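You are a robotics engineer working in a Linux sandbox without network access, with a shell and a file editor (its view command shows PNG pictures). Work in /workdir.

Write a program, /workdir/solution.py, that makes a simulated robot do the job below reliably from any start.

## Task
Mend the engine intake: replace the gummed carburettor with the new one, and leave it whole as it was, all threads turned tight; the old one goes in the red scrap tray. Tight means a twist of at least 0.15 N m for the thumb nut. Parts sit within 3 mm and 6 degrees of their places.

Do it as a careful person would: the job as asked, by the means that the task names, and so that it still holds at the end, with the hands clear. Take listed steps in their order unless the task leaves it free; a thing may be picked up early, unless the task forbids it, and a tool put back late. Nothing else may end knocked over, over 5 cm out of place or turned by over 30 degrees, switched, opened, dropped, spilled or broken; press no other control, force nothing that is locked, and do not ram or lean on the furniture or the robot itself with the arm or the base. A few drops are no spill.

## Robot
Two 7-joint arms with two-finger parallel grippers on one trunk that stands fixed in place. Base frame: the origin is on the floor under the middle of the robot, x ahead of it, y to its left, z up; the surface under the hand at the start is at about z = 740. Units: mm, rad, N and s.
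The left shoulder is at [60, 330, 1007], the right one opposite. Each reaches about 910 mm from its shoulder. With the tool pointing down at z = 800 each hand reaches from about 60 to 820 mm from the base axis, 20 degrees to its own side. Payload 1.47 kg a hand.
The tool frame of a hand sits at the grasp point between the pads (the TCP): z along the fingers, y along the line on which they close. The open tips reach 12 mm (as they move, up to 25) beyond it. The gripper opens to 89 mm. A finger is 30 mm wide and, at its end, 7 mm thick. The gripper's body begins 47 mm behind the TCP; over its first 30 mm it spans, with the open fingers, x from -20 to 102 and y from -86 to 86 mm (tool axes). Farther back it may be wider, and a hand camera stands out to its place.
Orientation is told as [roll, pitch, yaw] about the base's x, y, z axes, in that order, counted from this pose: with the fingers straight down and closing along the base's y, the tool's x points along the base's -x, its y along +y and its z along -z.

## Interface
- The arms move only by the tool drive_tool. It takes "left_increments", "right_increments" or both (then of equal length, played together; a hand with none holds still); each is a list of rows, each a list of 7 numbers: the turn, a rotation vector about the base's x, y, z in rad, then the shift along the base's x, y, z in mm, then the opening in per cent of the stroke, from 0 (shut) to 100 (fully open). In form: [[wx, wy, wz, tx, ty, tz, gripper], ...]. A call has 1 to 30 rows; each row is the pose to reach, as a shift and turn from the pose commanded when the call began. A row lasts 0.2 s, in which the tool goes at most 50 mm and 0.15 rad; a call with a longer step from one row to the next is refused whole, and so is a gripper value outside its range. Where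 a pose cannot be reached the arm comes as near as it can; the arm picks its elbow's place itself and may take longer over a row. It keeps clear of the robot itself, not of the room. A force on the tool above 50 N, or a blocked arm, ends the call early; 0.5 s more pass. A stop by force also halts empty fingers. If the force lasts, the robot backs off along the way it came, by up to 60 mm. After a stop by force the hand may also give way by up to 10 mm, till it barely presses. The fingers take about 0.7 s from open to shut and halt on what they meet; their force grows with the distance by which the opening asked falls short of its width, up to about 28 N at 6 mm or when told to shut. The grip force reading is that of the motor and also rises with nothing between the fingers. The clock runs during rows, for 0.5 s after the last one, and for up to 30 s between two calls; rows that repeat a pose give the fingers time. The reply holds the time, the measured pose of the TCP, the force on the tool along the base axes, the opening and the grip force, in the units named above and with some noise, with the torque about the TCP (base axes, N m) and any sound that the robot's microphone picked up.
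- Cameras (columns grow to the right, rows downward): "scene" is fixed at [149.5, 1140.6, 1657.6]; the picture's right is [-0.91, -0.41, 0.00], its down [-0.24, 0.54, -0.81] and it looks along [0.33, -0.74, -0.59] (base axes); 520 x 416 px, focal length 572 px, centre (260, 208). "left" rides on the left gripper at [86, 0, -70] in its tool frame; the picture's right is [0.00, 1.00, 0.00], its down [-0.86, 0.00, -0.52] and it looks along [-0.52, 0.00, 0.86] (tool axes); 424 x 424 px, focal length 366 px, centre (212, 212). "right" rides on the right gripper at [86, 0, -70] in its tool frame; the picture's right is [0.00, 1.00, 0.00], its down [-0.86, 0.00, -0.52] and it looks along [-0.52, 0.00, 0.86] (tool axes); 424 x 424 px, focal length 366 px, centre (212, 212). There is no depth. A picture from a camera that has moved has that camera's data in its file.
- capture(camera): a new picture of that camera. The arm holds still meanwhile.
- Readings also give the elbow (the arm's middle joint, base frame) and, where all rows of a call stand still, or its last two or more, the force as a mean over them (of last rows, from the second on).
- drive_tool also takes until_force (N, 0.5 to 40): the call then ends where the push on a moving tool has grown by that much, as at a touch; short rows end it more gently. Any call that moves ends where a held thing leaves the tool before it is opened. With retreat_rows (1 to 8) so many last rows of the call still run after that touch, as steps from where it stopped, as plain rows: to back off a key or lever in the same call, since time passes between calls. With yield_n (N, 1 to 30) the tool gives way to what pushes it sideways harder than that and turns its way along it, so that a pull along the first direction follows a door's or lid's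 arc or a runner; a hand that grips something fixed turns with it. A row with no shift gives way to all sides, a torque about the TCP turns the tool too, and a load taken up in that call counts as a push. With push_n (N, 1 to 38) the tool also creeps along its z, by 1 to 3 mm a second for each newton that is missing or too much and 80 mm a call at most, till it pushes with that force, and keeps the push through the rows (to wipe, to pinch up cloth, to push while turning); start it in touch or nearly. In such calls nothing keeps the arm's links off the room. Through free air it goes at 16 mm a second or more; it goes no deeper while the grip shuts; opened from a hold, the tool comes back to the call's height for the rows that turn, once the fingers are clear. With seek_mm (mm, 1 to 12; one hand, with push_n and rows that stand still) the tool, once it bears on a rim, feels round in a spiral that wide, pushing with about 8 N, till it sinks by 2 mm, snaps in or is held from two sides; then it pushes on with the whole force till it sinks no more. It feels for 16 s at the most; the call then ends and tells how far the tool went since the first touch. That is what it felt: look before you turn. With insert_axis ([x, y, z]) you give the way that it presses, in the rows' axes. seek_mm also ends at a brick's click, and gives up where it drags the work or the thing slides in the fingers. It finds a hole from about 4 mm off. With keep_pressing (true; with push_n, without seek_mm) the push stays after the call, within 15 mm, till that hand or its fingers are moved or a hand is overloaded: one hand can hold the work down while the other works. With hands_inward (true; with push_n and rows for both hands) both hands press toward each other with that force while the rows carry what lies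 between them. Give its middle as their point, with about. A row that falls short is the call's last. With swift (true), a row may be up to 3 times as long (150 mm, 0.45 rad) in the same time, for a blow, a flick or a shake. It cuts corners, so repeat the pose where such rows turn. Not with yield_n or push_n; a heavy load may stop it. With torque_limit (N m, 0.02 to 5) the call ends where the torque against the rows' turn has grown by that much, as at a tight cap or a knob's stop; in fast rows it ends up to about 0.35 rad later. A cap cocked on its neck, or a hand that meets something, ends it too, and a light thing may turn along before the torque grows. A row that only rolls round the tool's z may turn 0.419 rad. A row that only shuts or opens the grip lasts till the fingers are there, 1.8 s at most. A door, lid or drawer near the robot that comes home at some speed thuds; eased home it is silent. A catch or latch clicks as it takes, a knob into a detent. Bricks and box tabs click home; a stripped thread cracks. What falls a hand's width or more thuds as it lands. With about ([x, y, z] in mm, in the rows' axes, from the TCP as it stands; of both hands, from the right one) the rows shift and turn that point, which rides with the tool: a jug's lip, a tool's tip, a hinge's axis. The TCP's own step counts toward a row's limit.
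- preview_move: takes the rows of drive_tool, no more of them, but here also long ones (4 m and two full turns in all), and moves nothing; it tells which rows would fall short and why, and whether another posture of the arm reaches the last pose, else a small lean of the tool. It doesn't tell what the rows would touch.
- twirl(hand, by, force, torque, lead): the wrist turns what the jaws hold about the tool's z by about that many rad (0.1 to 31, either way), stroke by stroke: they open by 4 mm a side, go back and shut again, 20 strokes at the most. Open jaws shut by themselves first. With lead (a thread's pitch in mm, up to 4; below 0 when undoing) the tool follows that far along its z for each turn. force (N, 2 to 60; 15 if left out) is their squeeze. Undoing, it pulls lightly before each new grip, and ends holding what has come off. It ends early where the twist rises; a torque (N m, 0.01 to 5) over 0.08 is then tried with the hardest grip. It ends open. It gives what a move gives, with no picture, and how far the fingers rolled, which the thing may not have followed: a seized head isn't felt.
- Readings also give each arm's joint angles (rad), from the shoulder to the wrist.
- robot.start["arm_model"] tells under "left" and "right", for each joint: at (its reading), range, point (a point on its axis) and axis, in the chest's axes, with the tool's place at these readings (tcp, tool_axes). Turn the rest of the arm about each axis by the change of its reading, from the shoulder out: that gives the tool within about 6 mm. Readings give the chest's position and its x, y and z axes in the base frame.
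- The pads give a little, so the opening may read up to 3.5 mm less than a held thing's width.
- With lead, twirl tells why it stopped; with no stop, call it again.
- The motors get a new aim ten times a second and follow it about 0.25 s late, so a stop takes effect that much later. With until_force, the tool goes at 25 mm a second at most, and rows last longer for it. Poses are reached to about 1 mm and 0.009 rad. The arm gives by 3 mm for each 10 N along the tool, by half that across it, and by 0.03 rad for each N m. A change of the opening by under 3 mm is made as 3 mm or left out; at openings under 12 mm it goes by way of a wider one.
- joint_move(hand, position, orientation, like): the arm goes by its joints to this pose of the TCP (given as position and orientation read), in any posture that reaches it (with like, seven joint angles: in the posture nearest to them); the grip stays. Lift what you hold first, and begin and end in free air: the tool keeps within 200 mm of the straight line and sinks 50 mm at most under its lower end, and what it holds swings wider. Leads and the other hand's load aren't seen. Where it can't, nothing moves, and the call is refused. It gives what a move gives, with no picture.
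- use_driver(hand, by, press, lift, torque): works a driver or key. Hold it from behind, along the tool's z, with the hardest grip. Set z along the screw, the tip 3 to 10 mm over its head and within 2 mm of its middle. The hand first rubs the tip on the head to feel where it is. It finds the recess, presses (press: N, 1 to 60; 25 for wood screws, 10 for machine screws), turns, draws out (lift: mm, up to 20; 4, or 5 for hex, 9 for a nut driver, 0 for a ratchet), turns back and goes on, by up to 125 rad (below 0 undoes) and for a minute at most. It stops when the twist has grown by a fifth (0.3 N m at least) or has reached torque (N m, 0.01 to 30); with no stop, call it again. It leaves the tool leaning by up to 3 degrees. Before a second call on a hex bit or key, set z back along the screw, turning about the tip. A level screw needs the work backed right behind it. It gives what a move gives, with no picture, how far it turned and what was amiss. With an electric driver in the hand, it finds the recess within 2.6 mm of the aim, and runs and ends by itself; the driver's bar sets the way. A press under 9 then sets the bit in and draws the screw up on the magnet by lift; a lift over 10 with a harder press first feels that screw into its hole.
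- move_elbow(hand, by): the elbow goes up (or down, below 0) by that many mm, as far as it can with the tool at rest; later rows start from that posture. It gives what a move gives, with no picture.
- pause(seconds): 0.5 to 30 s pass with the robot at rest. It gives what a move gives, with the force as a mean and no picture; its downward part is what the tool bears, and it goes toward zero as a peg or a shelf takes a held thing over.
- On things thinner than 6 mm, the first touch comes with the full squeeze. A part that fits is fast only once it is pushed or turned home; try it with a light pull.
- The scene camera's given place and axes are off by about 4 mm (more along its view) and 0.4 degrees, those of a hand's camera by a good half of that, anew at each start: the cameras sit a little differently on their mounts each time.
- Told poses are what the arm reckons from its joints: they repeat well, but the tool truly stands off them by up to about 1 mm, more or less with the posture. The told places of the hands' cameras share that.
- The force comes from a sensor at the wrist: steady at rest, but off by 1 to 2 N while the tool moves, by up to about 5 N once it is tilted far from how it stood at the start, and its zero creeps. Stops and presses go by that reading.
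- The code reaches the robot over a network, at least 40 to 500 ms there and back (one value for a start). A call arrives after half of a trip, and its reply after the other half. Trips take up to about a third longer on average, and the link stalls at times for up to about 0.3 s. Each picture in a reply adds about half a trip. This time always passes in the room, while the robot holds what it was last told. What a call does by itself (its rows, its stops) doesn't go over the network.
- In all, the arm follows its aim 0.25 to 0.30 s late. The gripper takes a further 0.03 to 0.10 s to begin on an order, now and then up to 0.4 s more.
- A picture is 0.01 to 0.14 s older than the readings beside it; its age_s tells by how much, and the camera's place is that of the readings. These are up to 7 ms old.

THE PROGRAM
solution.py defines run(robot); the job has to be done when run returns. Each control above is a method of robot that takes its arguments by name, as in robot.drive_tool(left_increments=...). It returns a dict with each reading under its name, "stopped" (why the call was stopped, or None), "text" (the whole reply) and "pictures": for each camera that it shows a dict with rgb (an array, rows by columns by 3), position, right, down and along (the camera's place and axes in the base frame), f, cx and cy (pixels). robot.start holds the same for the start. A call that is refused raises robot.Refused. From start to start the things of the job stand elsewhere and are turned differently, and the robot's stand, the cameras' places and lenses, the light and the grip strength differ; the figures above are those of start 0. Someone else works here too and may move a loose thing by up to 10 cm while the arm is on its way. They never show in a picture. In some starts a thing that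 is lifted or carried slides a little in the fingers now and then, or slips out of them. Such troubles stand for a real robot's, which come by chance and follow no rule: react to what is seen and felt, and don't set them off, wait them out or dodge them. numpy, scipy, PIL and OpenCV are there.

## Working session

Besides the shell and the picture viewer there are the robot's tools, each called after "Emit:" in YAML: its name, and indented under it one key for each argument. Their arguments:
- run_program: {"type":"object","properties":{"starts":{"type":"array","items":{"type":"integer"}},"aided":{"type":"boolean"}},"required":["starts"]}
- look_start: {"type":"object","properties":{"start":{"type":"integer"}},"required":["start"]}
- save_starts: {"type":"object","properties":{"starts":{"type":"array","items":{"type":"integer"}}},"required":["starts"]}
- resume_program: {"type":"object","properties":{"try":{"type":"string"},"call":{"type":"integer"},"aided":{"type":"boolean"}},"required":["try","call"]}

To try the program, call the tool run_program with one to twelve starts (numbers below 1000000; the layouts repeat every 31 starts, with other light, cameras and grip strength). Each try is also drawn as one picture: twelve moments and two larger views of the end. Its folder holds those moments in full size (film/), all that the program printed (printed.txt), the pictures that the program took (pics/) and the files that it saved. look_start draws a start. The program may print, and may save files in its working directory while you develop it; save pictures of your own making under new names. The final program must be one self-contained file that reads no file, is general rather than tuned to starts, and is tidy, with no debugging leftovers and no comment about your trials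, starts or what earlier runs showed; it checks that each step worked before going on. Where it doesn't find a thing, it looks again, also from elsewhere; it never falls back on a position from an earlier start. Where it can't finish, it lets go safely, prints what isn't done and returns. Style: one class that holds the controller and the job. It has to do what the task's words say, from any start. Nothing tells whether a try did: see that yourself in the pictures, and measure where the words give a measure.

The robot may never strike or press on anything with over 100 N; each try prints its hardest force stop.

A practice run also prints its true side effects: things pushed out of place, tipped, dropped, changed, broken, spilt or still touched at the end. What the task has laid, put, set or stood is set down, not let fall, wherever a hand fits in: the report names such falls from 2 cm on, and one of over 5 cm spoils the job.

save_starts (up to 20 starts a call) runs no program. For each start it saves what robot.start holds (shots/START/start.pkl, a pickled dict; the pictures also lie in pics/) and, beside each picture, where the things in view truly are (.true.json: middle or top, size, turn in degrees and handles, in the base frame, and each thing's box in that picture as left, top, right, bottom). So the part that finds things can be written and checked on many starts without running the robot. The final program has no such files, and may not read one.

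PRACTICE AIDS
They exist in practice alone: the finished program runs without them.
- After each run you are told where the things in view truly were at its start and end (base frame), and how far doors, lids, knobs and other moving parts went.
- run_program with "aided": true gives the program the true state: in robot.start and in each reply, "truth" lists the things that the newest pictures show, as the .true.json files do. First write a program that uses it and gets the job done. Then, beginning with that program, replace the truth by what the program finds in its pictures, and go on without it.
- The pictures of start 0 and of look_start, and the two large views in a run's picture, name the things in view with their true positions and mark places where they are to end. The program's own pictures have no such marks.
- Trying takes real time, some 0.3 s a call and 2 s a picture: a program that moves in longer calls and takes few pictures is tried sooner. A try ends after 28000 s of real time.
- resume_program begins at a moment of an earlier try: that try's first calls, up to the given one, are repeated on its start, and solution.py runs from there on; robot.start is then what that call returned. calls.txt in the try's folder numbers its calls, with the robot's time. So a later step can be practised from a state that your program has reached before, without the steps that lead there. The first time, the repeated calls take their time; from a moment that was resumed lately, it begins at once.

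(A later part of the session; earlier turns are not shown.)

```bash
cd /workdir && cat dev/parts/e_job.py
```

```text
# ----------------------------------------------------------------------------------------- job

LIKELY, STRIKING = 0.33, 0.62  # the scores that are worth a first close look, and a second one
SURE = 0.45  # the score that counts as a sighting
REGRIP = 4.0  # the cost of setting a part down and taking it anew
SURVEY = np.array([(420, 110), (420, 340), (720, 400), (720, 130),
                   (720, -130), (720, -400), (420, -340), (420, -110)])
CELL = 10.0
CELLS = np.stack(np.mgrid[NEAR:FAR:CELL, -WIDE:WIDE + 1:CELL], -1)


class IntakeRepair:
    """Drives the robot and does the job.

    A step that goes wrong raises RuntimeError and is tried again; a thing that is nowhere to be
    found raises LookupError, which ends the job.
    """

    def __init__(self, robot):
        self.robot = robot
        self.arms = [make_arm(robot.start, "left", 1), make_arm(robot.start, "right", -1)]
        self.note(robot.start)
        self.first_views = [make_view(robot.start["pictures"][name]) for name in ("scene", "left", "right")]
        for arm, view in zip(self.arms, self.first_views[1:]):
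            arm.aim, arm.mount = arm.tool, inv(arm.tool) @ view.pose
        self.main = self.arms[0]  # the arm that works on the engine
        self.engine = None  # the pose of the air cleaner when it is fitted
        self.table = 740.0
        self.bare = np.zeros(CELLS.shape[:2], bool)  # where the table was seen to be free
        for view in self.first_views:
            self.map_table(view)
        self.surveyed = False
        self.arrived, self.blocked, self.bumps = True, False, 0

        self.nuts = [make_part(f"{which} thumb nut", [NUT], nut_grips()) for which in ("first", "second")]
        self.old = make_part("gummed carburettor", [OLD_CARBURETTOR], carburettor_grips())
        self.new = make_part("new carburettor", [NEW_CARBURETTOR], carburettor_grips())
        self.tray = make_part("scrap tray", [TRAY], [])
        self.cleaner = make_part("air cleaner", [CLEANER], side_grips(59.5, 47.5))
        # The pieces of the air cleaner are handled singly only if it comes apart.
        self.cover = make_part("air cleaner cover", [shape([COVER], np.pi)], side_grips(59.5, 30))
        self.base = make_part("filter base", STACKS, side_grips(59.5, 47.5))
        self.filters = [make_part("paper element", [shape([ELEMENT], np.pi)], side_grips(42.2, 22)),
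                        make_part("foam ring", [shape([FOAM], np.pi)], side_grips(50.5, 26), 48)]
        self.parts = [*self.nuts, self.old, self.new, self.tray,
                      self.cleaner, self.cover, self.base, *self.filters]

    # ---------------------------------------------------------------------------------- moving

    def note(self, reply):
        for arm in self.arms:
            turn = Rotation.from_euler("xyz", reply[arm.name + "_orientation"]).as_rotvec()
            arm.tool = pose(reply[arm.name + "_position"], turn) @ DOWN
            arm.twist = reply[arm.name + "_wrist_torque"][2]
            arm.width = reply[arm.name + "_grip_width"]
            arm.roll = reply[arm.name + "_joint angles"][6]

    def call(self, arm, aim, control, **arguments):
        """Run one control that takes an arm to an aim. Returns whether it was stopped early."""
        try:
            reply = getattr(self.robot, control)(**arguments)
        except self.robot.Refused as refusal:
            raise RuntimeError(f"the robot refused a move ({refusal})") from refusal
        self.note(reply)
        self.blocked = "blocked" in str(reply["stopped"])
        self.arrived = not reply["stopped"] and agree(arm.tool, aim, 8, 0.1)
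        arm.aim = aim if self.arrived and "push_n" not in arguments else arm.tool
        if arm.load and arm.width < arm.held - 8:
            part, arm.load = arm.load, None
            part.pose, part.lost, part.mounted = arm.tool @ inv(arm.grip), True, False
            raise RuntimeError(f"the {part.name} slipped out of the fingers")
        return bool(reply["stopped"])

    def drive(self, arm, steps, **options):
        """Play rows, each a turn and a shift from the arm's aim."""
        rows = [[*map(float, step), float(arm.opening) / STROKE * 100] for step in steps]
        options[arm.name + "_increments"] = rows
        return self.call(arm, moved(arm.aim, rows[-1][:6]), "drive_tool", **options)

    def follow(self, arm, poses, **options):
        """Pass through poses, one a row. Returns whether the arm was stopped."""
        for first in range(0, len(poses), 20):
            stopped = self.drive(arm, [way_between(arm.aim, each) for each in poses[first:][:20]], **options)
            if not self.arrived:
                return stopped
        return False

    def move(self, arm, goal, step=25.0, **options):
        """Go straight to a pose, by so many mm a row. Returns whether the arm was stopped."""
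        return self.follow(arm, steps_between(arm.aim, goal, step, 0.14), **options)

    def check_way(self, stopped):
        """Count a stop where the way should have been free."""
        if stopped:
            self.bumps += 1
            raise RuntimeError("the arm was stopped on its way")

    def reach(self, arm, goal, **options):
        """Go straight to a pose where nothing should be met."""
        self.move(arm, goal, **options)
        if not self.arrived:
            self.check_way(self.blocked)
            raise RuntimeError("the hand didn't get where it was sent")

    def settle(self, arm, goal):
        """Take out what is left sideways between the measured pose and the goal."""
        for _ in range(4):
            if apart(arm.tool, goal) > 0.5:
                self.move(arm, upright(*0.6 * (goal - arm.tool)[:2, 3]) @ arm.aim)

    def feel_down(self, arm, goal, force):
        """Go down till a touch that is expected at the goal. Returns the height left over it."""
        if not self.move(arm, raised(goal, 6), until_force=force + 3):
            self.move(arm, raised(goal, -10), step=1.2, until_force=force)
        return arm.tool[2, 3] - goal[2, 3]

    def carry(self, arm, goal):
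        """Take the load to a pose or over it, as low as what stands on the way allows."""
        obstacles = self.obstacles(but=arm.load)
        path = path_between(arm, arm.aim, self.cleared(arm, goal, obstacles))
        first, last = path[0][2, 3], path[-1][2, 3]
        heights = [self.cleared(arm, raised(tool, min(first, last) - tool[2, 3]), obstacles)[2, 3]
                   for tool in path]
        heights[0], heights[-1] = max(heights[0], first), last
        heights = np.minimum(np.maximum.accumulate(heights), np.maximum.accumulate(heights[::-1])[::-1])
        path = [within_reach(arm, raised(tool, height - tool[2, 3]))
                for tool, height in zip(path, maximum_filter1d(heights, 3))]
        self.check_way(self.follow(arm, [step for ends in zip([arm.aim, *path], path)
                                         for step in steps_between(*ends, 30, 0.115)]))
        if not self.arrived:
            self.reach(arm, self.passage(arm, arm.tool @ upright(yaw=0.1 * arm.side * arm.roll)))
            self.swing(arm, self.passage(arm, path[-1]))
            self.reach(arm, path[-1])

    def turn(self, arm, angle, rise=0.0, axis=None, step=0.41, **options):
        """Turn the tool about an upright axis, its own unless another is given."""
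        lever = np.zeros(3) if axis is None else arm.aim[:3, 3] - axis
        shares = np.linspace(0, 1, int(abs(angle) / step) + 2)[1:]
        return self.drive(arm, [(0, 0, share * angle,
                                 *apply(upright(z=share * rise, yaw=share * angle), lever) - lever)
                                for share in shares], **options)

    def set_fingers(self, arm, opening):
        arm.opening = opening
        self.drive(arm, [np.zeros(6)])

    def rest(self, arm):
        self.call(arm, arm.aim, "pause", seconds=0.5)

    def passage(self, arm, tool):
        """The pose over a given one from which the hand clears all on the table."""
        height = self.table - TABLE_TOP + PASSAGE
        return within_reach(arm, raised(tool, max(height - tool[2, 3], 0)))

    def swing(self, arm, goal):
        """Rise to the height of passage and go over to a pose up there."""
        if arm.aim[2, 3] < self.passage(arm, arm.aim)[2, 3] - 5:
            self.check_way(self.move(arm, self.passage(arm, arm.aim), step=35))
        angles = Rotation.from_matrix((goal @ DOWN)[:3, :3]).as_euler("xyz")
        self.check_way(self.call(arm, goal, "joint_move", hand=arm.name, position=goal[:3, 3].tolist(),
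                                 orientation=angles.tolist(), like=list(map(float, posture(arm, goal)))))

    def park(self, arm):
        if not arm.parked:
            self.swing(arm, upright(*PARKING * (1, arm.side), self.table + 400, 1.5 * arm.side) @ DOWN)
            arm.parked = True

    def go_to(self, arm, tool, opening):
        """Bring an empty hand to a pose from above, with the other arm out of the way."""
        for other in self.arms:
            if other is not arm:
                self.park(other)
        arm.parked = False
        self.swing(arm, self.passage(arm, tool))
        arm.opening = opening
        self.reach(arm, within_reach(arm, tool))

    # ---------------------------------------------------------------------------------- seeing

    def look(self, arm):
        self.rest(arm)
        view = make_view(self.robot.capture(camera=arm.name)["pictures"][arm.name])
        view.pose = arm.tool @ arm.mount
        if not arm.load:
            for side in (-1, 1):
                blank_out(view, apply(inv(arm.mount), finger_corners(arm.width, side)))
        self.map_table(view)
        return view

    def look_at_scene(self):
        for arm in self.arms:
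            self.park(arm)
        view = make_view(self.robot.capture(camera="scene")["pictures"]["scene"])
        self.map_table(view)
        return view

    def looks_at(self, point, height):
        """Pictures of a point by the nearer hand from about so high over it, the best side first."""
        arm = min(self.arms, key=lambda each: norm(point - each.shoulder))
        obstacles, options = self.obstacles(), []
        for roll in (-2.5, -0.85, 0.85, 2.5):
            tool = pointing_down(arm, point + (0, 0, height), roll) @ pose((0.6 * height - 44, 0, 0))
            tool = within_reach(arm, self.cleared(arm, tool, obstacles, 35))
            x, y, depth = apply(inv(tool @ arm.mount), point)
            options.append((np.hypot(x, y) / depth + depth / 500 + 0.05 * strain(arm, tool), tool))
        for cost, tool in sorted(options, key=lambda option: option[0]):
            if cost < np.inf:
                self.go_to(arm, tool, STROKE)
                yield self.look(arm)

    def wide_views(self, last=None):
        """Pictures, one after another, of the table round a place and then of all of it."""
        if last is not None:
            yield from islice(self.looks_at(np.r_[last[:2, 3], self.table], 300), 1)
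        yield self.look_at_scene()
        for point in SURVEY if last is None else sorted(SURVEY, key=lambda each: norm(each - last[:2, 3])):
            yield from islice(self.looks_at(np.r_[point, self.table], 300), 1)
        if last is not None:
            yield from islice(self.looks_at(np.r_[self.engine[:2, 3], self.table], 300), 4)

    def survey(self):
        """Look over all of the table for free room, unless that has been done."""
        if not self.surveyed:
            self.surveyed = True
            for _ in self.wide_views():
                pass

    def map_table(self, view):
        cells = apply(inv(view.pose), np.dstack([CELLS, np.full(CELLS.shape[:2], self.table)]))
        self.bare |= read_layers(view, view.colours, TEAL, pixels(view, cells), 0) > 0

    def doubt_table(self, point):
        self.bare &= norm(CELLS - point, axis=2) > 80

    def on_engine(self, place):
        return apart(place, self.engine) < 65 and place[2, 3] > self.table + 100

    def floor_at(self, part, place):
        """The height of what a part rests on at a place."""
        x, y, _ = (inv(self.engine) @ place)[:3, 3]
        if self.on_engine(place):
            on_stud = part.form is NUT and np.hypot(abs(x) - STUDS[1], y) < 6
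            return heights_of(part.form, part.seat)[0] + THREAD * on_stud
        if part is not self.tray and self.in_tray(place):
            return self.table + 4
        return self.table + 6 * (abs(x) < 85 and abs(y) < 60)

    def in_tray(self, place):
        return not self.tray.lost and (abs((inv(self.tray.pose) @ place)[:2, 3]) < (72, 57)).all()

    def plausible(self, view, point):
        """Whether a thing seen at a point neither hovers beside the intake nor is hidden by the engine."""
        line = point + np.arange(0, 150, 4)[:, None] * unit(view.pose[:3, 3] - point)
        line = abs(apply(inv(self.engine @ upright(z=TABLE_TOP)), line))
        x, y, height = line[0]
        hovers = height > 70 and np.hypot(max(x - STUDS[1], 0), y) > 28
        return not hovers and not (line[:, None] < ENGINE_BLOCKS).all(2).any()

    def candidates(self, part, view, near, radius):
        """What may be a part round a place in a picture: (pose, score, shape), the best first."""
        floor = self.floor_at(part, near)
        twins = [other.pose[:2, 3] for other in self.parts
                 if other is not part and not other.lost and np.allclose(other.form.box, part.form.box)]
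        found = []
        for form in part.forms:
            rests = [raised(rest, floor) for rest in form.rests[:1 if part.pose is None else None]]
            sightings = find_resting(view, form, rests, near[:2, 3], radius, twins, alone=form is NUT)
            if form is NUT:  # among other dark things only its round faces give a nut away
                faces = [rest for rest in rests if abs(rest[2, 2]) > 0.99]
                sightings += find_resting(view, form, faces, near[:2, 3], radius, twins)
            if form is part.form and not part.lost:
                sightings.append(refine(view, form, part.pose, (*RESTING, 1), 5))
            found += [(place, score, form) for place, score in sightings
                      if self.plausible(view, apply(place, form.box.mean(0)))]
        side_up = np.zeros(3) if part.lost else part.pose[2, :3]
        return sorted(found, key=lambda each: -each[1] * (1.1 if each[0][2, :3] @ side_up > 0.9 else 1))

    def sight(self, part, view, near, radius):
        """Note a part's pose if a close picture shows it round a place. Returns whether it does."""
        place, score, form = [*self.candidates(part, view, near, radius), (near, 0.0, part.form)][0]
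        leaning, better = refine(view, form, place, (0.15, 0.15, 0.15, 5, 5, 5), 4)
        if better > 1.2 * max(score, SURE) and form is not NUT:
            place, score = leaning, better
        else:
            place = raised(place, self.floor_at(part, place) - heights_of(form, place)[0])
< truncated lines 286-528 >
...oal = self.take(part, goals)
            if any(goal is each for each in goals):
                return arm, goal
            self.set_down(arm, goal)
        raise RuntimeError(f"the {part.name} can't be brought where it has to go")

    def hold_over(self, arm, place, gap):
        """Bring the held part to so many mm over a place, as it is seen to lie in the hand."""
        self.carry(arm, raised(place @ arm.grip, gap + 12))
        self.check_grip(arm)
        self.reach(arm, raised(place @ arm.grip, gap), until_force=5)
        self.settle(arm, place @ arm.grip)

    def mount(self, part):
        """Slide a part down the studs onto its seat."""
        self.locate(part)
        if part.mounted:
            return
        arm, seat = self.fetch(part, [part.seat])
        self.hold_over(arm, seat, self.engine[2, 3] + STUD_TOP + 4 - heights_of(part.form, seat)[0])
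        stopped = self.move(arm, raised(arm.aim, -12), step=1.2, until_force=4)
        for _ in range(4):
            if stopped:
                self.drive(arm, [np.zeros(6)] * 2, push_n=8, seek_mm=5)
            left = self.feel_down(arm, raised(arm.aim, (seat @ arm.grip - arm.aim)[2, 3]), 4)
            stopped = left > 6
            if not stopped:
                break
        else:
            raise RuntimeError(f"the {part.name} doesn't go onto the studs")
        if left < -4.5 and part.form is CLEANER:
            for point in np.linspace(part.pose[:2, 3], seat[:2, 3], 8):
                self.doubt_table(point)
            arm.load = self.split_cleaner()
            raise RuntimeError("the filter base has dropped out of the air cleaner")
        self.let_go(arm)
        if not (self.sight(part, self.look(arm), seat, 5) and part.mounted):
            raise RuntimeError(f"the {part.name} doesn't show on its seat")

    def split_cleaner(self):
        """Note that what was taken for the whole air cleaner is only its cover, and return that."""
        if self.cleaner is not self.cover:
            self.cover.pose, self.cover.lost = self.cleaner.pose, self.cleaner.lost
            self.cleaner.pose, self.cleaner.lost = None, True
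            self.cleaner = self.cover
        return self.cover

    def recover(self):
        """After a mishap: put down what is held, get the hands clear and find what was lost."""
        for arm in self.arms:
            if arm.load and not arm.load.mounted:
                self.put_aside(arm)
            elif not arm.parked:
                self.let_go(arm)
        for part in self.parts:
            if part.lost and part.pose is not None:
                self.locate(part)
                if part.form is CLEANER and self.spot(self.base, [next(self.wide_views(part.pose))]):
                    self.split_cleaner()

    # ----------------------------------------------------------------------------- the threads

    def reach_nut(self, nut, way):
        """Bring the open fingers round a nut on its stud, wound back for a stroke (way 1 undoes)."""
        arm = self.main
        tool = rolled_to(arm, nut.pose @ NUT_GRIP, -way * arm.side * ROLL)
        arm.held = nut.grips["width"][0]
        self.go_to(arm, raised(tool, 35), opening_for(arm.held))
        self.reach(arm, tool, until_force=5)

    def regrip(self, arm, nut, way):
        """Grip a nut on its stud afresh, wound back for a stroke. Returns the idle twist."""
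        arm.load = None
        self.set_fingers(arm, 33)
        self.move(arm, upright(*nut.pose[:3, 3], yaw_of(arm.aim @ DOWN)) @ NUT_GRIP)
        self.turn(arm, -way * ROLL - arm.side * (arm.roll + wrap(roll_of(arm, arm.aim) - arm.roll)))
        idle = arm.twist
        self.set_fingers(arm, 0)
        if abs(arm.width - arm.held) > 3:
            raise RuntimeError(f"the fingers missed the {nut.name}")
        arm.load, arm.grip = nut, inv(nut.pose) @ arm.tool
        return idle

    def stroke(self, arm, nut, angle, **options):
        """Turn the gripped nut and follow its thread. Returns whether the twist stopped it."""
        before = arm.roll
        stopped = self.turn(arm, angle, angle * PITCH / (2 * np.pi), **options)
        turned = arm.side * (arm.roll - before) if stopped else angle
        nut.pose = raised(nut.pose, turned * PITCH / (2 * np.pi))
        return stopped

    def threaded(self, arm):
        """Try the gripped nut with a light pull. One that is free rises, and stays lifted."""
        height = arm.tool[2, 3]
        self.drive(arm, [(0, 0, 0, 0, 0, height + 3.5 - arm.aim[2, 3])] * 3)
        if arm.tool[2, 3] > height + 1.3:
            return False
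        self.move(arm, raised(arm.aim, height - arm.aim[2, 3]))
        return True

    def remove_nut(self, nut):
        arm = self.main
        if nut.mounted:
            nut.pose = upright(*nut.seat[:2, 3], nut.pose[2, 3])
            self.reach_nut(nut, 1)
            for _ in range(12):
                self.regrip(arm, nut, 1)
                self.stroke(arm, nut, 2 * ROLL)
                if not self.threaded(arm):
                    break
            else:
                raise RuntimeError(f"the {nut.name} doesn't come off")
            self.lift(arm)
            self.put_aside(arm)
        elif not nut.lost and self.on_engine(nut.pose):
            self.set_down(*self.take(nut))

    def start_nut(self, nut):
        """Set a nut on its stud and turn it till it has caught the thread."""
        on_tip = raised(nut.seat, THREAD)
        arm, _ = self.fetch(nut, [on_tip])
        wound = pointing_down(arm, on_tip[:3, 3], arm.side * ROLL)
        goal = on_tip @ upright(yaw=yaw_of(wound @ DOWN) - yaw_of(on_tip @ arm.grip @ DOWN))
        self.hold_over(arm, goal, 7)
        for _ in range(3):
            if abs(self.feel_down(arm, goal @ arm.grip, 2)) > 4:
                raise RuntimeError(f"the {nut.name} missed its stud")
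            nut.pose = goal
            self.move(arm, raised(arm.aim, -1.5))
            for _ in range(2):
                self.stroke(arm, nut, -ROLL, axis=goal[:3, 3], step=0.145)
            if self.threaded(arm):
                nut.mounted = True
                return
            self.move(arm, raised(arm.aim, 6))
            for _ in range(2):
                self.turn(arm, ROLL, axis=goal[:3, 3], step=0.145)
        raise RuntimeError(f"the {nut.name} doesn't catch its thread")

    def screw_on(self, nut):
        arm = self.main
        if nut.mounted:
            nut.pose = upright(*nut.seat[:2, 3], nut.pose[2, 3])
            self.reach_nut(nut, -1)
        else:
            self.start_nut(nut)
        for _ in range(12):
            self.regrip(arm, nut, -1)
            if self.stroke(arm, nut, -2 * ROLL, torque_limit=0.1):
                break
        for _ in range(5):
            idle_twist = self.regrip(arm, nut, -1)
            self.stroke(arm, nut, -2.9, step=0.1, torque_limit=TIGHT)
            self.stroke(arm, nut, -0.09, step=0.03)
            if arm.twist - idle_twist > 0.85 * TIGHT:
                break
        else:
            raise RuntimeError(f"the {nut.name} doesn't get tight")
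        self.let_go(arm)
        if nut.pose[2, 3] > nut.seat[2, 3] + 3:
            self.remove_nut(nut)
            raise RuntimeError(f"the {nut.name} jammed before it was home")

    # ------------------------------------------------------------------------------- the steps

    def find_engine(self):
        for view in chain(self.first_views, self.wide_views()):
            rests = [upright(z=self.table - TABLE_TOP)]
            rough, score = best_of(find_resting(view, INTAKE, rests, (600, 0), 650))
            if score > LIKELY and self.measure_engine(rough):
                return
        raise LookupError("the engine is nowhere to be seen")

    def measure_engine(self, rough):
        """Measure the intake from three sides; this also tells how the hand's camera really sits."""
        arm = self.main = min(self.arms, key=lambda each: norm(rough[:3, 3] - each.shoulder))
        rests, views, places = [upright(z=rough[2, 3])], [], []
        for side, height in ((-1, PASSAGE), (-1, 90), (0, 90), (1, 90)):
            self.go_to(arm, pointing_down(arm, rough[:3, 3] + (0, 0, height), side * np.pi / 2), STROKE)
            views.append(self.look(arm))
            place, score = best_of(find_resting(views[-1], INTAKE, rests, rough[:2, 3], 80, play=5))
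            if score < SURE:
                return False
            places.append(place)
            rough = places[0].copy()
        rough[:2, 3] = (places[1] + places[3])[:2, 3] / 2  # from opposite sides the errors cancel
        rough[2, 3] = self.touch_nut(arm, rough) - NUT_TOP
        offset = pose((rough - places[1])[:2, 3] @ views[1].pose[:2, :3])

        def engine_and_correction(values):
            return rough @ upright(*values[:2], 0, values[2]), offset @ pose(values[3:6], values[6:])

        def model(values):
            engine, correction = engine_and_correction(values)
            return [inv(view.pose @ correction) @ engine for view in views[1:]]

        values, score = fit(INTAKE, views[1:], model, (5, 5, 0.05, 2, 2, 2, 0.004, 0.004, 0.004), 10)
        if score < STRIKING:
            return False
        engine, correction = engine_and_correction(values)
        arm.mount = arm.mount @ correction
        self.note_engine(engine)
        return True

    def touch_nut(self, arm, engine):
        """The height of a nut's top, felt with the tips of the shut fingers."""
        tool = pointing_down(arm, apply(engine, (STUDS[0], 0, NUT_TOP + tips_at(0))), np.pi / 2)
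        self.set_fingers(arm, 0)
        self.reach(arm, raised(tool, 25))
        if not self.move(arm, raised(tool, -20), step=1.2, until_force=3):
            raise RuntimeError("the fingers didn't feel the intake")
        height = arm.tool[2, 3] - tips_at(0)
        self.move(arm, raised(arm.aim, 30))
        return height

    def note_engine(self, engine):
        self.engine, self.table = engine, engine[2, 3] + TABLE_TOP
        for nut, x in zip(self.nuts, STUDS):
            nut.seat = engine @ upright(x, 0, NUT_TOP)
        for part in (self.cleaner, self.cover, self.base, *self.filters):
            part.seat = engine
        self.old.seat = raised(engine, CARBURETTOR_TOP)
        for part in (*self.nuts, self.cleaner):
            part.pose, part.lost, part.mounted = part.seat, False, True

    def find_loose_things(self):
        for part in (self.new, self.tray):
            if part.lost and not self.spot(part, self.first_views):
                self.locate(part)

    def remove_nuts(self):
        for nut in self.nuts:
            self.remove_nut(nut)

    def remove_cleaner(self):
        """Take the air cleaner off and note which way round the carburettor sits under it."""
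        old = self.old
        for part in (self.cleaner, self.base):
            if part.mounted:
                self.set_down(*self.take(part))
        for view in self.looks_at(old.seat[:3, 3], 130):
            if self.base.lost and self.sight(self.base, view, self.engine, 5):
                self.split_cleaner()
                raise RuntimeError("the filter base has stayed on the engine")
            if self.sight(old, view, old.seat, 5):
                old.pose = old.seat = self.new.seat = alike(old.seat, old.pose, np.pi)
                old.mounted = True
                return
        raise RuntimeError("the gummed carburettor doesn't show on the engine")

    def scrap_old(self):
        old = self.old
        for _ in range(4):
            self.review(self.tray)
            if not old.mounted:
                self.review(old)
                if self.in_tray(old.pose @ pose(old.form.box.mean(0))):
                    return
            places = [self.tray.pose @ upright(x, 0, 19, yaw) @ upright(y=9)
                      for x in (0, -20, 20) for yaw in np.arange(8) * np.pi / 4]
            self.set_down(*self.fetch(old, places))
        raise RuntimeError("the gummed carburettor doesn't get into the tray")

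    def fit_new(self):
        self.mount(self.new)

    def fit_cleaner(self):
        if self.cleaner is self.cover:
            self.mount(self.base)
            for piece in self.filters[STACKS.index(self.base.form):]:
                if not piece.lost or self.search(piece):
                    self.mount(piece)
                else:
                    print(f"The {piece.name} is missing, unless it is stuck in the cover.")
        self.mount(self.cleaner)

    def inspect(self):
        self.scrap_old()
        for view in self.looks_at(self.engine[:3, 3], 130):
            found, score = refine(view, INTAKE, self.engine, (0.1, 0.1, 0.1, 5, 5, 5), 4)
            if score > SURE and agree(found, self.engine, 3, 0.1):
                return
        raise LookupError("the intake doesn't look whole")

    def withdraw(self):
        """Put down what is still held, if need be right where it is, and take the hands away."""
        for arm in self.arms:
            with suppress(RuntimeError):
                if arm.load and not arm.load.mounted:
                    self.put_aside(arm)
            with suppress(RuntimeError):
                if arm.load and not arm.load.mounted:
                    height = heights_of(arm.load.form, arm.tool @ inv(arm.grip))[0] - self.table
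                    self.feel_down(arm, raised(arm.aim, -height), 3)
            with suppress(RuntimeError):
                if not arm.parked:
                    self.let_go(arm)
                    self.park(arm)

    def attempt(self, step, *arguments):
        """Do a step, recovering from mishaps. Returns whether it was done."""
        for mishaps in range(10):
            if self.bumps > 2:
                break
            try:
                if mishaps:
                    self.recover()
                step(*arguments)
                return True
            except RuntimeError as mishap:
                print(f"Trouble: {mishap}.")
            except LookupError as loss:
                print(f"Giving up: {loss}.")
                break
        return False

    def run(self):
        steps = [("finding the engine", self.find_engine),
                 ("finding the new carburettor and the tray", self.find_loose_things),
                 ("taking the thumb nuts off", self.remove_nuts),
                 ("taking the air cleaner off", self.remove_cleaner),
                 ("scrapping the gummed carburettor", self.scrap_old),
                 ("fitting the new carburettor", self.fit_new),
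                 ("fitting the air cleaner", self.fit_cleaner),
                 *((f"tightening the {nut.name}", self.screw_on, nut) for nut in self.nuts),
                 ("the last look", self.inspect)]
        while steps and self.attempt(*steps[0][1:]):
            steps.pop(0)
        self.withdraw()
        print(f"Not done: {', '.join(step[0] for step in steps)}." if steps else "The intake is mended.")


def run(robot):
    IntakeRepair(robot).run()
```

```bash
cd /workdir && cat dev/parts/c_vision.py
```

```text
# -------------------------------------------------------------------------------------- vision

WAYS = 8  # edge directions told apart
CROSSINGS = circle(1, corners=2 * WAYS)[:WAYS]
NEAR, FAR, WIDE = 180, 1000, 800  # the bounds of the area in which things are looked for
RESTING = (1e-6, 1e-6, 0.3, 20, 20)  # how far a resting part may be off in its turns and sideways


def make_view(picture):
    """A picture with its camera, its colour classes and the strength and direction of its edges."""
    rgb = picture["rgb"].astype(np.float32)
    red, green, blue = cv2.GaussianBlur(rgb, (0, 0), 0.8).transpose(2, 0, 1)
    total = red + green + blue + 30
    warm, yellow = (red - green) / total, (green - blue) / total
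    grey = (abs(warm) < 0.06) & (abs(yellow) < 0.045)
    colours = np.array([(warm > 0.07) & (yellow < 0.45 * warm),
                        (warm < -0.025) & (yellow > 0) & (yellow < 0.035 - 0.4 * warm),
                        grey & (total > 240),
                        (abs(red - green) < 14 + 0.02 * total) & (abs(yellow) < 0.045) & (total < 420),
                        (warm > 0.01) & (yellow > 0.03) & (yellow > 0.45 * warm),
                        (warm < -0.02) & (yellow > 0.02 - 0.3 * warm) & (blue > red),
                        (yellow > 0.08) & (abs(warm) < 0.5 * yellow)], np.float32)
    for lettered in (RED, GREEN):
        colours[lettered] = cv2.morphologyEx(colours[lettered], cv2.MORPH_CLOSE, np.ones((7, 7)))
    tone = cv2.GaussianBlur(np.log(rgb + 40), (0, 0), 0.8)
    dx, dy = (cv2.Scharr(tone, -1, *order) / 32 for order in ((1, 0), (0, 1)))
    camera = np.eye(4)
    axes = np.array([picture[name] for name in ("right", "down", "along")]).T
    camera[:3, :3] = Rotation.from_matrix(axes).as_matrix()
    camera[:3, 3] = picture["position"]
    return SimpleNamespace(pose=camera, f=picture["f"], colours=colours,
                           usable=np.pad(np.ones_like(total[2:-2, 2:-2], np.uint8), 2),
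                           centre=np.array([picture["cx"], picture["cy"]]) - 0.5,
                           slope=np.dstack([(dx * dx).sum(2), (dx * dy).sum(2), (dy * dy).sum(2)]))


def pixels(view, points):
    """Where points, given in the camera's frame, show in the picture."""
    return points[..., :2] / np.maximum(points[..., 2:], 1) * view.f + view.centre


def blank_out(view, corners):
    """Leave out what a convex thing covers. Its corners are given in the camera's frame."""
    cv2.fillConvexPoly(view.usable, hull(pixels(view, corners)).round().astype(np.int32), 0)


def row_and_column(view, at):
    return tuple(np.clip(at[..., 1 - axis] + 0.5, 0, size - 1).astype(int)
                 for axis, size in enumerate(view.usable.shape))


def in_picture(view, at):
    return view.usable[row_and_column(view, at)] > 0


def read_layers(view, layers, layer, at, outside):
    row, column = row_and_column(view, at)
    return np.where(view.usable[row, column], layers[layer, row, column], outside)


def contrast(slope, across):
    """The contrast of an edge that is crossed in the given direction; 1 is just a clear one."""
    xx, xy, yy = np.moveaxis(slope, -1, 0)
    x, y = across[..., 0], across[..., 1]
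    square = np.maximum(xx * x * x + 2 * xy * x * y + yy * y * y, 0)
    return np.sqrt(square * (square / np.maximum(xx + yy, square + 1e-9)) ** 3) / 0.04


def saturated(value):
    return value ** 2 / (1 + value ** 2)


def project_edges(view, edges, turn, shift):
    """The pixels of edge points and the directions in which the edges are crossed there."""
    place, way, _ = np.moveaxis(edges @ turn.T, 1, 0)
    place = place + shift[..., None, :]
    at = pixels(view, place)
    return at, unit(pixels(view, place + 0.1 * way) - at)[..., ::-1] * (1, -1)


def colour_match(view, form, turn, shift, visible):
    """The share of a part's visible spots that have their colour."""
    at = pixels(view, form.spots[:, :3] @ turn.T + shift[..., None, :])
    match = read_layers(view, view.colours, form.spots[:, 3].astype(int), at, 0.5)
    return dot(match, visible) / np.maximum(visible.sum(-1), 1)


def nearest_edges(view, form, seen, reach):
    """For a part at a pose in the camera's frame: the picture's edge next to each of its own."""
    edges = form.edges[shown(form, inv(seen)[:3, 3])[:len(form.edges)]]
    at, across = project_edges(view, edges, seen[:3, :3], seen[:3, 3])
    inside = in_picture(view, at)
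    steps = np.arange(-2.5 * reach - 0.5, 2.5 * reach + 0.6, 0.5)
    line = (at[:, None] + across[:, None] * steps[:, None]).astype(np.float32)
    sharp = contrast(cv2.remap(view.slope, line, None, cv2.INTER_CUBIC), across[:, None])
    before, here, after = sharp[:, :-2], sharp[:, 1:-1], sharp[:, 2:]
    offset = steps[1:-1] + 0.25 * (after - before) / np.maximum(2 * here - before - after, 1e-6)
    peak = (here >= before) & (here > after)
    weight = peak * saturated(here / reach ** 0.5) * np.exp(-0.5 * np.minimum((offset / reach) ** 2, 50))
    best = np.arange(len(at)), weight.argmax(1)
    target = at + across * (offset * peak)[best][:, None]
    return edges[inside, 0], target[inside], across[inside], weight[best][inside]


def fit(form, views, model, spread, reach):
    """Adjust parameters, each expected within its spread, till a part's edges meet the pictures'.

    model(parameters) gives the part's pose in the frame of each view's camera. Returns the
    parameters and the share of the edges that were found, stressing the direction that does worst.
    """
    spread = np.array(spread, float)
    values = np.zeros(len(spread))
    for width in np.r_[np.geomspace(max(reach, 1), 1, 7), 1, 1]:
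        matches = [nearest_edges(view, form, seen, width)
                   for view, seen in zip(views, model(values * spread))]

        def misfit(trial):
            errors = [trial * 0.7 * width]
            for view, seen, match in zip(views, model(trial * spread), matches):
                points, target, across, weight = match
                errors.append(dot(pixels(view, apply(seen, points)) - target, across) * np.sqrt(weight))
            return np.concatenate(errors)

        now = misfit(values)
        slopes = np.array([misfit(values + step) - now for step in np.eye(len(values)) * 1e-3])
        values = values - np.linalg.lstsq(slopes.T * 1e3, now, rcond=None)[0]
    across, weights = (np.concatenate([match[item] for match in matches]) for item in (2, 3))
    facing = (across @ CROSSINGS.T) ** 2
    shares = weights @ facing / np.maximum(facing.sum(0), 5)
    return values * spread, (shares.mean() + shares.min()) / 2 * min(len(weights) / 40, 1)


def refine(view, form, guess, spread, reach):
    """A part's pose near a guess, and a score from 0 to 1 for its edges and colours.

    The spread tells how far it may be off: three turns and three shifts in the base frame.
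    """
    to_camera = inv(view.pose)
    way, edges = fit(form, [view], lambda values: [to_camera @ moved(guess, values)], spread, reach)
    seen = to_camera @ moved(guess, way)
    visible = shown(form, inv(seen)[:3, 3])[len(form.edges):]
    colours = colour_match(view, form, seen[:3, :3], seen[:3, 3], visible)
    return moved(guess, way), edges * (0.4 + 0.6 * colours)


def sight_lines(turn, shifts):
    """For a part at some places in the camera's frame: the index into its list of visible points."""
    x, y, z = (-shifts @ turn).T
    return (np.round(np.arctan2(np.hypot(x, y), z) / SIGHT_STEP).astype(int),
            np.round(np.arctan2(y, x) / SIGHT_STEP).astype(int))


def recognise(view, form, poses, offsets, step, spread):
    """Try some poses of a part, each shifted by all offsets. Returns the best few with their scores."""
    to_camera, count = inv(view.pose), len(form.edges)
    offsets = offsets @ to_camera[:3, :3].T
    trials = [(seen[:3, :3], offsets + seen[:3, 3]) for seen in to_camera @ np.array(poses)]
    colour = np.array([colour_match(view, form, *trial, form.shown[..., count:][sight_lines(*trial)])
                       * in_picture(view, pixels(view, trial[1])) for trial in trials])
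    likely = colour >= np.clip(colour.max(initial=0) - 0.35, 0.3, 0.5)
    if not likely.any():
        return []
    slack = max(step * view.f / np.median(trials[0][1][likely.any(0), 2]), 2)
    layers = np.array([cv2.dilate(saturated(contrast(view.slope, across)).astype(np.float32),
                                  np.ones((int(slack / 1.5) * 2 + 1,) * 2)) for across in CROSSINGS])
    layers -= 0.6 * layers.mean(0)
    score = np.full(colour.shape, -1.0)
    for index, (turn, shifts) in enumerate(trials):
        chosen = np.flatnonzero(likely[index])
        visible = form.shown[..., :count:2][sight_lines(turn, shifts[chosen])]
        at, across = project_edges(view, form.edges[::2][visible.any(0)], turn, shifts[chosen])
        way = np.round(np.arctan2(across[..., 1], across[..., 0]) * WAYS / np.pi).astype(int) % WAYS
        edges = dot(read_layers(view, layers, way, at, 0.15), visible[:, visible.any(0)])
        score[index, chosen] = edges / np.maximum(visible.sum(1), 1) + 0.4 * colour[index, chosen]
    found = []
    while len(found) < min(6 + len(poses) / 5, 28) and score.max() > 0:
        index, place = np.unravel_index(score.argmax(), score.shape)
        seen = np.eye(4)
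        seen[:3, :3], seen[:3, 3] = trials[index][0], trials[index][1][place]
        found.append(refine(view, form, view.pose @ seen, spread, slack))
        similar = [np.trace(turn.T @ seen[:3, :3]) > 2.92 for turn, _ in trials]
        score[np.ix_(similar, norm(offsets - offsets[place], axis=1) < 2.5 * step)] = -1
    return found


def stands_alone(view, points, radius):
    """Whether places are mostly ringed by the table, the tray or the cover."""
    seen = apply(inv(view.pose), points)
    at = pixels(view, seen[..., None, :] + np.c_[circle(radius, corners=12), np.zeros(12)])
    return sum(read_layers(view, view.colours, colour, at, 0.25) for colour in (TEAL, RED)).mean(-1) > 0.65


def find_resting(view, form, rests, middle, radius, taken=(), play=1.0, alone=False):
    """Look for a part in any of some resting poses round a point, but off the taken points."""
    size, level = form.box[1, 0], apply(rests[0], form.box.mean(0))[2]
    grain = norm(view.pose[:3, 3] - (*middle, level)) / view.f
    step = max(1.2 + 0.07 * size, 2 * grain)
    steps = np.arange(-radius, radius + 1, step)
    offsets = np.array(np.meshgrid(steps + middle[0], steps + middle[1], 0.0)).reshape(3, -1).T
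    offsets = offsets[(offsets[:, 0] > NEAR) & (offsets[:, 0] < FAR) & (abs(offsets[:, 1]) < WIDE)]
    for point in taken:
        offsets = offsets[norm(offsets[:, :2] - point, axis=1) > 18]
    seen = apply(inv(view.pose), offsets + (0, 0, level))
    table = view.colours[TEAL].astype(np.uint8)
    depths = np.array([cv2.distanceTransform(mask, cv2.DIST_L2, 3) for mask in (table, 1 - table)])
    inside, outside = (read_layers(view, depths, layer, pixels(view, seen), np.inf) * seen[:, 2] / view.f
                       for layer in (0, 1))
    possible = (seen[:, 2] > 20) & (inside < 0.5 * size) & (outside < size + max(200 - radius, 40))
    if alone:
        possible[possible] = stands_alone(view, offsets[possible] + (0, 0, level), 1.6 * size)
    poses = []
    for rest in rests:
        period = form.period if abs(rest[2, 2]) > 0.99 else 2 * np.pi
        poses += [upright(yaw=yaw) @ rest for yaw in np.arange(0, max(period - 0.01, 0.01), np.pi / 18)]
    found = recognise(view, form, poses, offsets[possible], step, (*RESTING, play))
    return [(place, score) for place, score in found
            if not alone or stands_alone(view, apply(place, form.box.mean(0)), 1.6 * size)]


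def best_of(candidates):
    return max(candidates, key=lambda candidate: candidate[1], default=(None, 0.0))


def find_held(view, form, tool, expected):
    """Look for a part between the pads, where it may have slid and swung from its expected pose."""
    spread = (0.1, 0.1, 0.1, 5, 5, 5)
    found = refine(view, form, expected, spread, 3)
    if norm((inv(expected) @ found[0])[2, :2]) < max(0.04, 0.8 / form.box[1, 0]):
        found = refine(view, form, expected, (1e-6, 1e-6, 0.1, 5, 5, 2), 3)
    if found[1] > 0.65:
        return found
    slides = list(product(np.arange(-12, 13, 1.5), (-1.5, 0, 1.5), np.arange(-6, 16, 1.5)))
    swings = [expected @ pose(turn=tool[:3, 1] @ expected[:3, :3] * swing)
              for swing in np.arange(-10, 11) * 0.05]
    return best_of([found, *recognise(view, form, swings, slides @ tool[:3, :3].T, 1.2, spread)])
```

```bash
cd /workdir && sed -n 278,535p dev/parts/e_job.py
```

```text
    def sight(self, part, view, near, radius):
        """Note a part's pose if a close picture shows it round a place. Returns whether it does."""
        place, score, form = [*self.candidates(part, view, near, radius), (near, 0.0, part.form)][0]
        leaning, better = refine(view, form, place, (0.15, 0.15, 0.15, 5, 5, 5), 4)
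        if better > 1.2 * max(score, SURE) and form is not NUT:
            place, score = leaning, better
        else:
            place = raised(place, self.floor_at(part, place) - heights_of(form, place)[0])
        part.lost = score < SURE
        if not part.lost:
            part.form, part.pose = form, alike(place, part.pose, form.period)
            part.mounted = (part.seat is not None
                            and agree(alike(place, part.seat, form.period), part.seat, 5, 0.15))
        return not part.lost

    def look_for(self, part, near, radius=45, sides=1):
        """Take a close look round a place, from up to so many sides, for a part."""
        views = self.looks_at(apply(near, part.form.box.mean(0)), 110 + part.form.box[1, 0])
        return any(self.sight(part, view, near, radius) for view in islice(views, sides))

    def spot(self, part, views):
        """Take a close look at what may be a part in some wide pictures. Returns whether it is."""
        found, checked = [], part.checked
        limit = len(checked) + len(views) + 1
        for view in views:
            eye, along = view.pose[:3, 3], view.pose[:3, 2]
            distance = (self.table - eye[2]) / along[2]
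            found += self.candidates(part, view, pose(eye + along * distance), min(0.8 * distance, 750))
        for place, score, _ in sorted(found, key=lambda each: -each[1]):
            needed = STRIKING if any(apart(place, each) < 30 for each in checked) else LIKELY
            if score > needed and len(checked) < limit:
                checked.append(place)
                if self.look_for(part, place, sides=1 if score < SURE else 2):
                    return True
        return False

    def search(self, part):
        """Look for a part where it was last, then everywhere. Returns whether it was found."""
        last = part.pose
        if last is not None and part.seat is not None and apart(last, self.engine) < 90:
            if self.look_for(part, raised(self.engine, part.seat[2, 3] - self.engine[2, 3]), 60, 2):
                return True
        views = self.wide_views(self.engine if last is None else last)
        return any(self.spot(part, [view]) for view in views)

    def locate(self, part):
        """Find a part that is lost. A second search goes back to the places already checked."""
        if part.lost and not self.search(part):
            part.checked = []
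            if not self.search(part):
                raise LookupError(f"the {part.name} is nowhere to be seen")

    def review(self, part):
        """Make sure that a part still is where it was, or find it anew."""
        if not part.lost:
            part.checked = []
            self.look_for(part, part.pose)
        self.locate(part)

    def check_grip(self, arm):
        """Measure how the held part now lies between the fingers."""
        view = self.look(arm)
        found, score = find_held(view, arm.load.form, arm.tool, arm.tool @ inv(arm.grip))
        if score < LIKELY:
            raise RuntimeError(f"the {arm.load.name} doesn't show between the fingers")
        arm.grip = inv(found) @ arm.tool

    # -------------------------------------------------------------------------------- planning

    def obstacles(self, but=None):
        """Points on all known things, and high up over the parts of the table that were never seen."""
        things = [part for part in self.parts if not part.lost]
        hidden = CELLS[::2, ::2][cv2.erode(1 - self.bare.astype(np.uint8), np.ones((9, 9)))[::2, ::2] > 0]
        for part in things:
            hidden = hidden[norm(hidden - part.pose[:2, 3], axis=1) > 45 + 1.5 * part.form.box[1, 0]]
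        points = [apply(part.pose, part.form.edges[::2, 0]) for part in things if part is not but]
        if self.engine is not None:
            hidden = hidden[norm(hidden - self.engine[:2, 3], axis=1) > 160]
            points.append(apply(self.engine, ENGINE_POINTS))
        layers = self.table + np.resize((265, 60, 265, 160), len(hidden))
        return np.vstack([*points, np.c_[hidden, layers]])

    def cleared(self, arm, tool, obstacles, margin=12):
        """A pose, raised till the hand and its load are clear of the table and of all on it."""
        obstacles = obstacles[norm(obstacles[:, :2] - tool[:2, 3], axis=1) < 420]
        for _ in range(60):
            room = min(clearance(arm, tool, arm.held, obstacles), underside(tool, arm.held) - self.table)
            if arm.load:
                form, place = arm.load.form, tool @ inv(arm.grip)
                points = apply(inv(place), obstacles)
                room = min(room, heights_of(form, place)[0] - self.table,
                           np.maximum(form.box[0] - points, points - form.box[1]).max(1).min(initial=200))
            if room >= margin:
                break
            tool = raised(tool, 6)
        return tool

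    def costs(self, place, grips, obstacles):
        """How awkward it is for each arm to hold a part at a place with each grip, if it can at all."""
        fitted, tools = self.on_engine(place), place @ grips["pose"]
        gap = underside(tools, grips["width"]) - self.table
        steep = (tilt_of(tools @ DOWN) < (0.15 if fitted else 1.25)) & (abs(tools[:, 2, 1]) < 0.25)
        obstacles = obstacles[norm(obstacles[:, :2] - place[:2, 3], axis=1) < 420]
        costs = np.full((len(self.arms), len(grips)), np.inf)
        for arm, row in zip(self.arms, costs):
            if arm is self.main or not fitted:
                cost = np.maximum(strain(arm, tools), strain(arm, raised(tools, 50))) + grips["effort"]
                wrist = wrist_of(arm, tools)[0][:, 2] + arm.shoulder[2] - self.table
                able = steep & (gap > -4) & (wrist > 120) & (cost < np.inf)
                room = clearance(arm, tools[able], grips["width"][able], obstacles)
                cost = cost[able] + np.maximum(-gap[able], 0) + np.maximum(15 - room, 0) / 5
                row[able] = np.where(room > -3, cost, np.inf)
        return costs

    def free_spots(self, part):
        """For one spot of bare table after another, the poses in which a part can rest there.

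        Roomy spots near the engine come first.
        """
        bare = cv2.morphologyEx(self.bare.astype(np.uint8), cv2.MORPH_CLOSE, np.ones((5, 5)))
        room = cv2.distanceTransform(np.pad(bare, 1), cv2.DIST_L2, 5)[1:-1, 1:-1] * CELL
        room = np.minimum(room, norm(CELLS - self.engine[:2, 3], axis=2) - 70)
        for other in self.parts:
            if other is not part and not other.lost:
                room = np.minimum(room, norm(CELLS - other.pose[:2, 3], axis=2) - other.form.box[1, 0] + 15)
        span = norm(CELLS - self.main.shoulder[:2], axis=2)
        merit = np.minimum(room, 125) - 0.15 * norm(CELLS - self.engine[:2, 3], axis=2)
        awkward = (span < 330) | (span > 620) | (abs(CELLS[..., 1]) > INBOARD)
        merit[awkward | (room < part.form.box[1, 0] + 45)] = -np.inf
        while merit.max() > -np.inf:
            cell = CELLS[np.unravel_index(merit.argmax(), merit.shape)]
            merit[norm(CELLS - cell, axis=2) < 50] = -np.inf
            headings = [np.arctan2(*(cell - arm.shoulder[:2])[::-1]) for arm in self.arms]
            yield [upright(*cell, self.table, heading + yaw) @ rest
                   for rest, heading, yaw in product(part.form.rests, headings, np.arange(8) * np.pi / 4)]

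    def plan(self, part, goals):
        """The arm, the grip and the next place for a part on its way to one of its goals.

        Without goals any free spot will do. Where no hand gets there in one go, or the part lies
        on its side, the next place is a free spot at which it is taken anew.
        """
        obstacles = self.obstacles(but=part)
        first, *last = (self.costs(place, part.grips, obstacles) for place in [part.pose, *goals])
        options = []
        if goals and tilt_of(part.pose) < 0.2 and (first + last).min() < np.inf:
            options.append((first + last, goals))
        elif first.min() < np.inf:
            for stops in self.free_spots(part):
                between = np.array([self.costs(stop, part.grips, obstacles) for stop in stops])
                onward = (between + np.min(last, 0)).min((1, 2)) if goals else np.zeros(len(stops))
                onward[tilt_of(np.array(stops)) > 0.2] = np.inf
                for _ in range(4):
                    by_grip = (between + onward[:, None, None]).min(0)
                    onward = np.minimum(onward, (between + by_grip).min((1, 2)) + REGRIP)
                total = first + between + onward[:, None, None] + 0.4 * len(options)
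                if total.min() < np.inf:
                    options.append((total, stops))
                if len(options) == 4:
                    break
        if not options:
            part.lost = True
            self.survey()
            raise RuntimeError(f"no hand can take the {part.name} where it has to go")
        total, places = min(options, key=lambda option: option[0].min())
        place, arm, grip = np.unravel_index(total.argmin(), total.shape)
        return self.arms[arm], part.grips[grip], places[place]

    # -------------------------------------------------------------------------------- handling

    def take(self, part, goals=()):
        """Pick a part up, following it if it has been moved. Returns the arm and where to go."""
        part.checked = []
        for _ in range(6):
            self.locate(part)
            arm, grip, goal = self.plan(part, goals)
            planned, tool = part.pose, part.pose @ grip["pose"]
            hover = max(heights_of(part.form, planned)[1] + 25 - underside(tool, grip["width"]), 45)
            arm.held = grip["width"]
            try:
                self.go_to(arm, raised(tool, hover), opening_for(arm.held))
                if self.sight(part, self.look(arm), planned, 25) and agree(part.pose, planned, 12, 0.2):
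                    self.grasp(arm, part, part.pose @ grip["pose"])
                    return arm, goal
            except RuntimeError:
                self.distrust(part, grip)
                raise
            if part.lost:
                self.distrust(part, grip)
        raise RuntimeError(f"the {part.name} is never where it was seen")

    def distrust(self, part, grip):
        """Make a grip that failed, and those like it, less attractive."""
        part.grips["effort"] += [agree(each, grip["pose"], 15, 0.3) for each in part.grips["pose"]]

    def grasp(self, arm, part, tool):
        tool = raised(tool, max(self.table - 1.5 - underside(tool, arm.held), 0))
        self.reach(arm, raised(tool, arm.aim[2, 3] - tool[2, 3]))
        self.reach(arm, tool, until_force=5)
        self.set_fingers(arm, part.squeeze)
        self.rest(arm)
        if not -7 < arm.width - arm.held < 3:
            raise RuntimeError(f"the fingers missed the {part.name}")
        arm.load, arm.grip, part.checked = part, inv(part.pose) @ arm.tool, []
        self.lift(arm)

    def lift(self, arm):
        """Draw the held part straight up, off the studs if it is on them."""
        part = arm.load
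        place = arm.tool @ inv(arm.grip)
        goal = within_reach(arm, raised(arm.aim, 25))
        if self.on_engine(place):
            goal = raised(arm.aim, self.engine[2, 3] + STUD_TOP + 15 - heights_of(part.form, place)[0])
        if self.move(arm, goal, until_force=12):
            part.mounted = self.on_engine(place)
            raise RuntimeError(f"the {part.name} is stuck")
        part.mounted = False

    def let_go(self, arm):
        """Open the fingers and draw them up and away from what they held."""
        if arm.load:
            arm.load.pose, arm.load = arm.tool @ inv(arm.grip), None
        self.set_fingers(arm, opening_for(arm.held))
        rise = min((self.passage(arm, arm.aim) - arm.aim)[2, 3], 70)
        self.move(arm, within_reach(arm, raised(arm.aim, rise)))

    def set_down(self, arm, place):
        part = arm.load
        self.carry(arm, raised(place @ arm.grip, 20))
        if self.feel_down(arm, place @ arm.grip, 3) > 22:
            self.doubt_table(place[:2, 3])
            raise RuntimeError(f"something is in the way of the {part.name}")
        self.let_go(arm)
        if not self.sight(part, self.look(arm), part.pose, 25) and not self.look_for(part, part.pose):
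            raise RuntimeError(f"the {part.name} isn't where it was put")

    def put_aside(self, arm):
        """Set the held part down on a free spot, upright if that can be done."""
        part, grips = arm.load, grip_table([(arm.grip, arm.held, 0)])
        obstacles = self.obstacles(but=part)
        for stops in self.free_spots(part):
            costs = [self.costs(stop, grips, obstacles)[self.arms.index(arm), 0] + REGRIP * tilt_of(stop)
                     + 0.2 * abs(roll_of(arm, stop @ arm.grip) - arm.roll) for stop in stops]
            if min(costs) < np.inf:
                return self.set_down(arm, stops[np.argmin(costs)])
        raise RuntimeError(f"there is no room for the {part.name}")

    def fetch(self, part, goals):
        """Get a part into a hand that can take it to one of its goals. Returns arm and goal."""
        for _ in range(7):
            arm, goal = self.take(part, goals)
            if any(goal is each for each in goals):
                return arm, goal
            self.set_down(arm, goal)
        raise RuntimeError(f"the {part.name} can't be brought where it has to go")

    def hold_over(self, arm, place, gap):
        """Bring the held part to so many mm over a place, as it is seen to lie in the hand."""
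```

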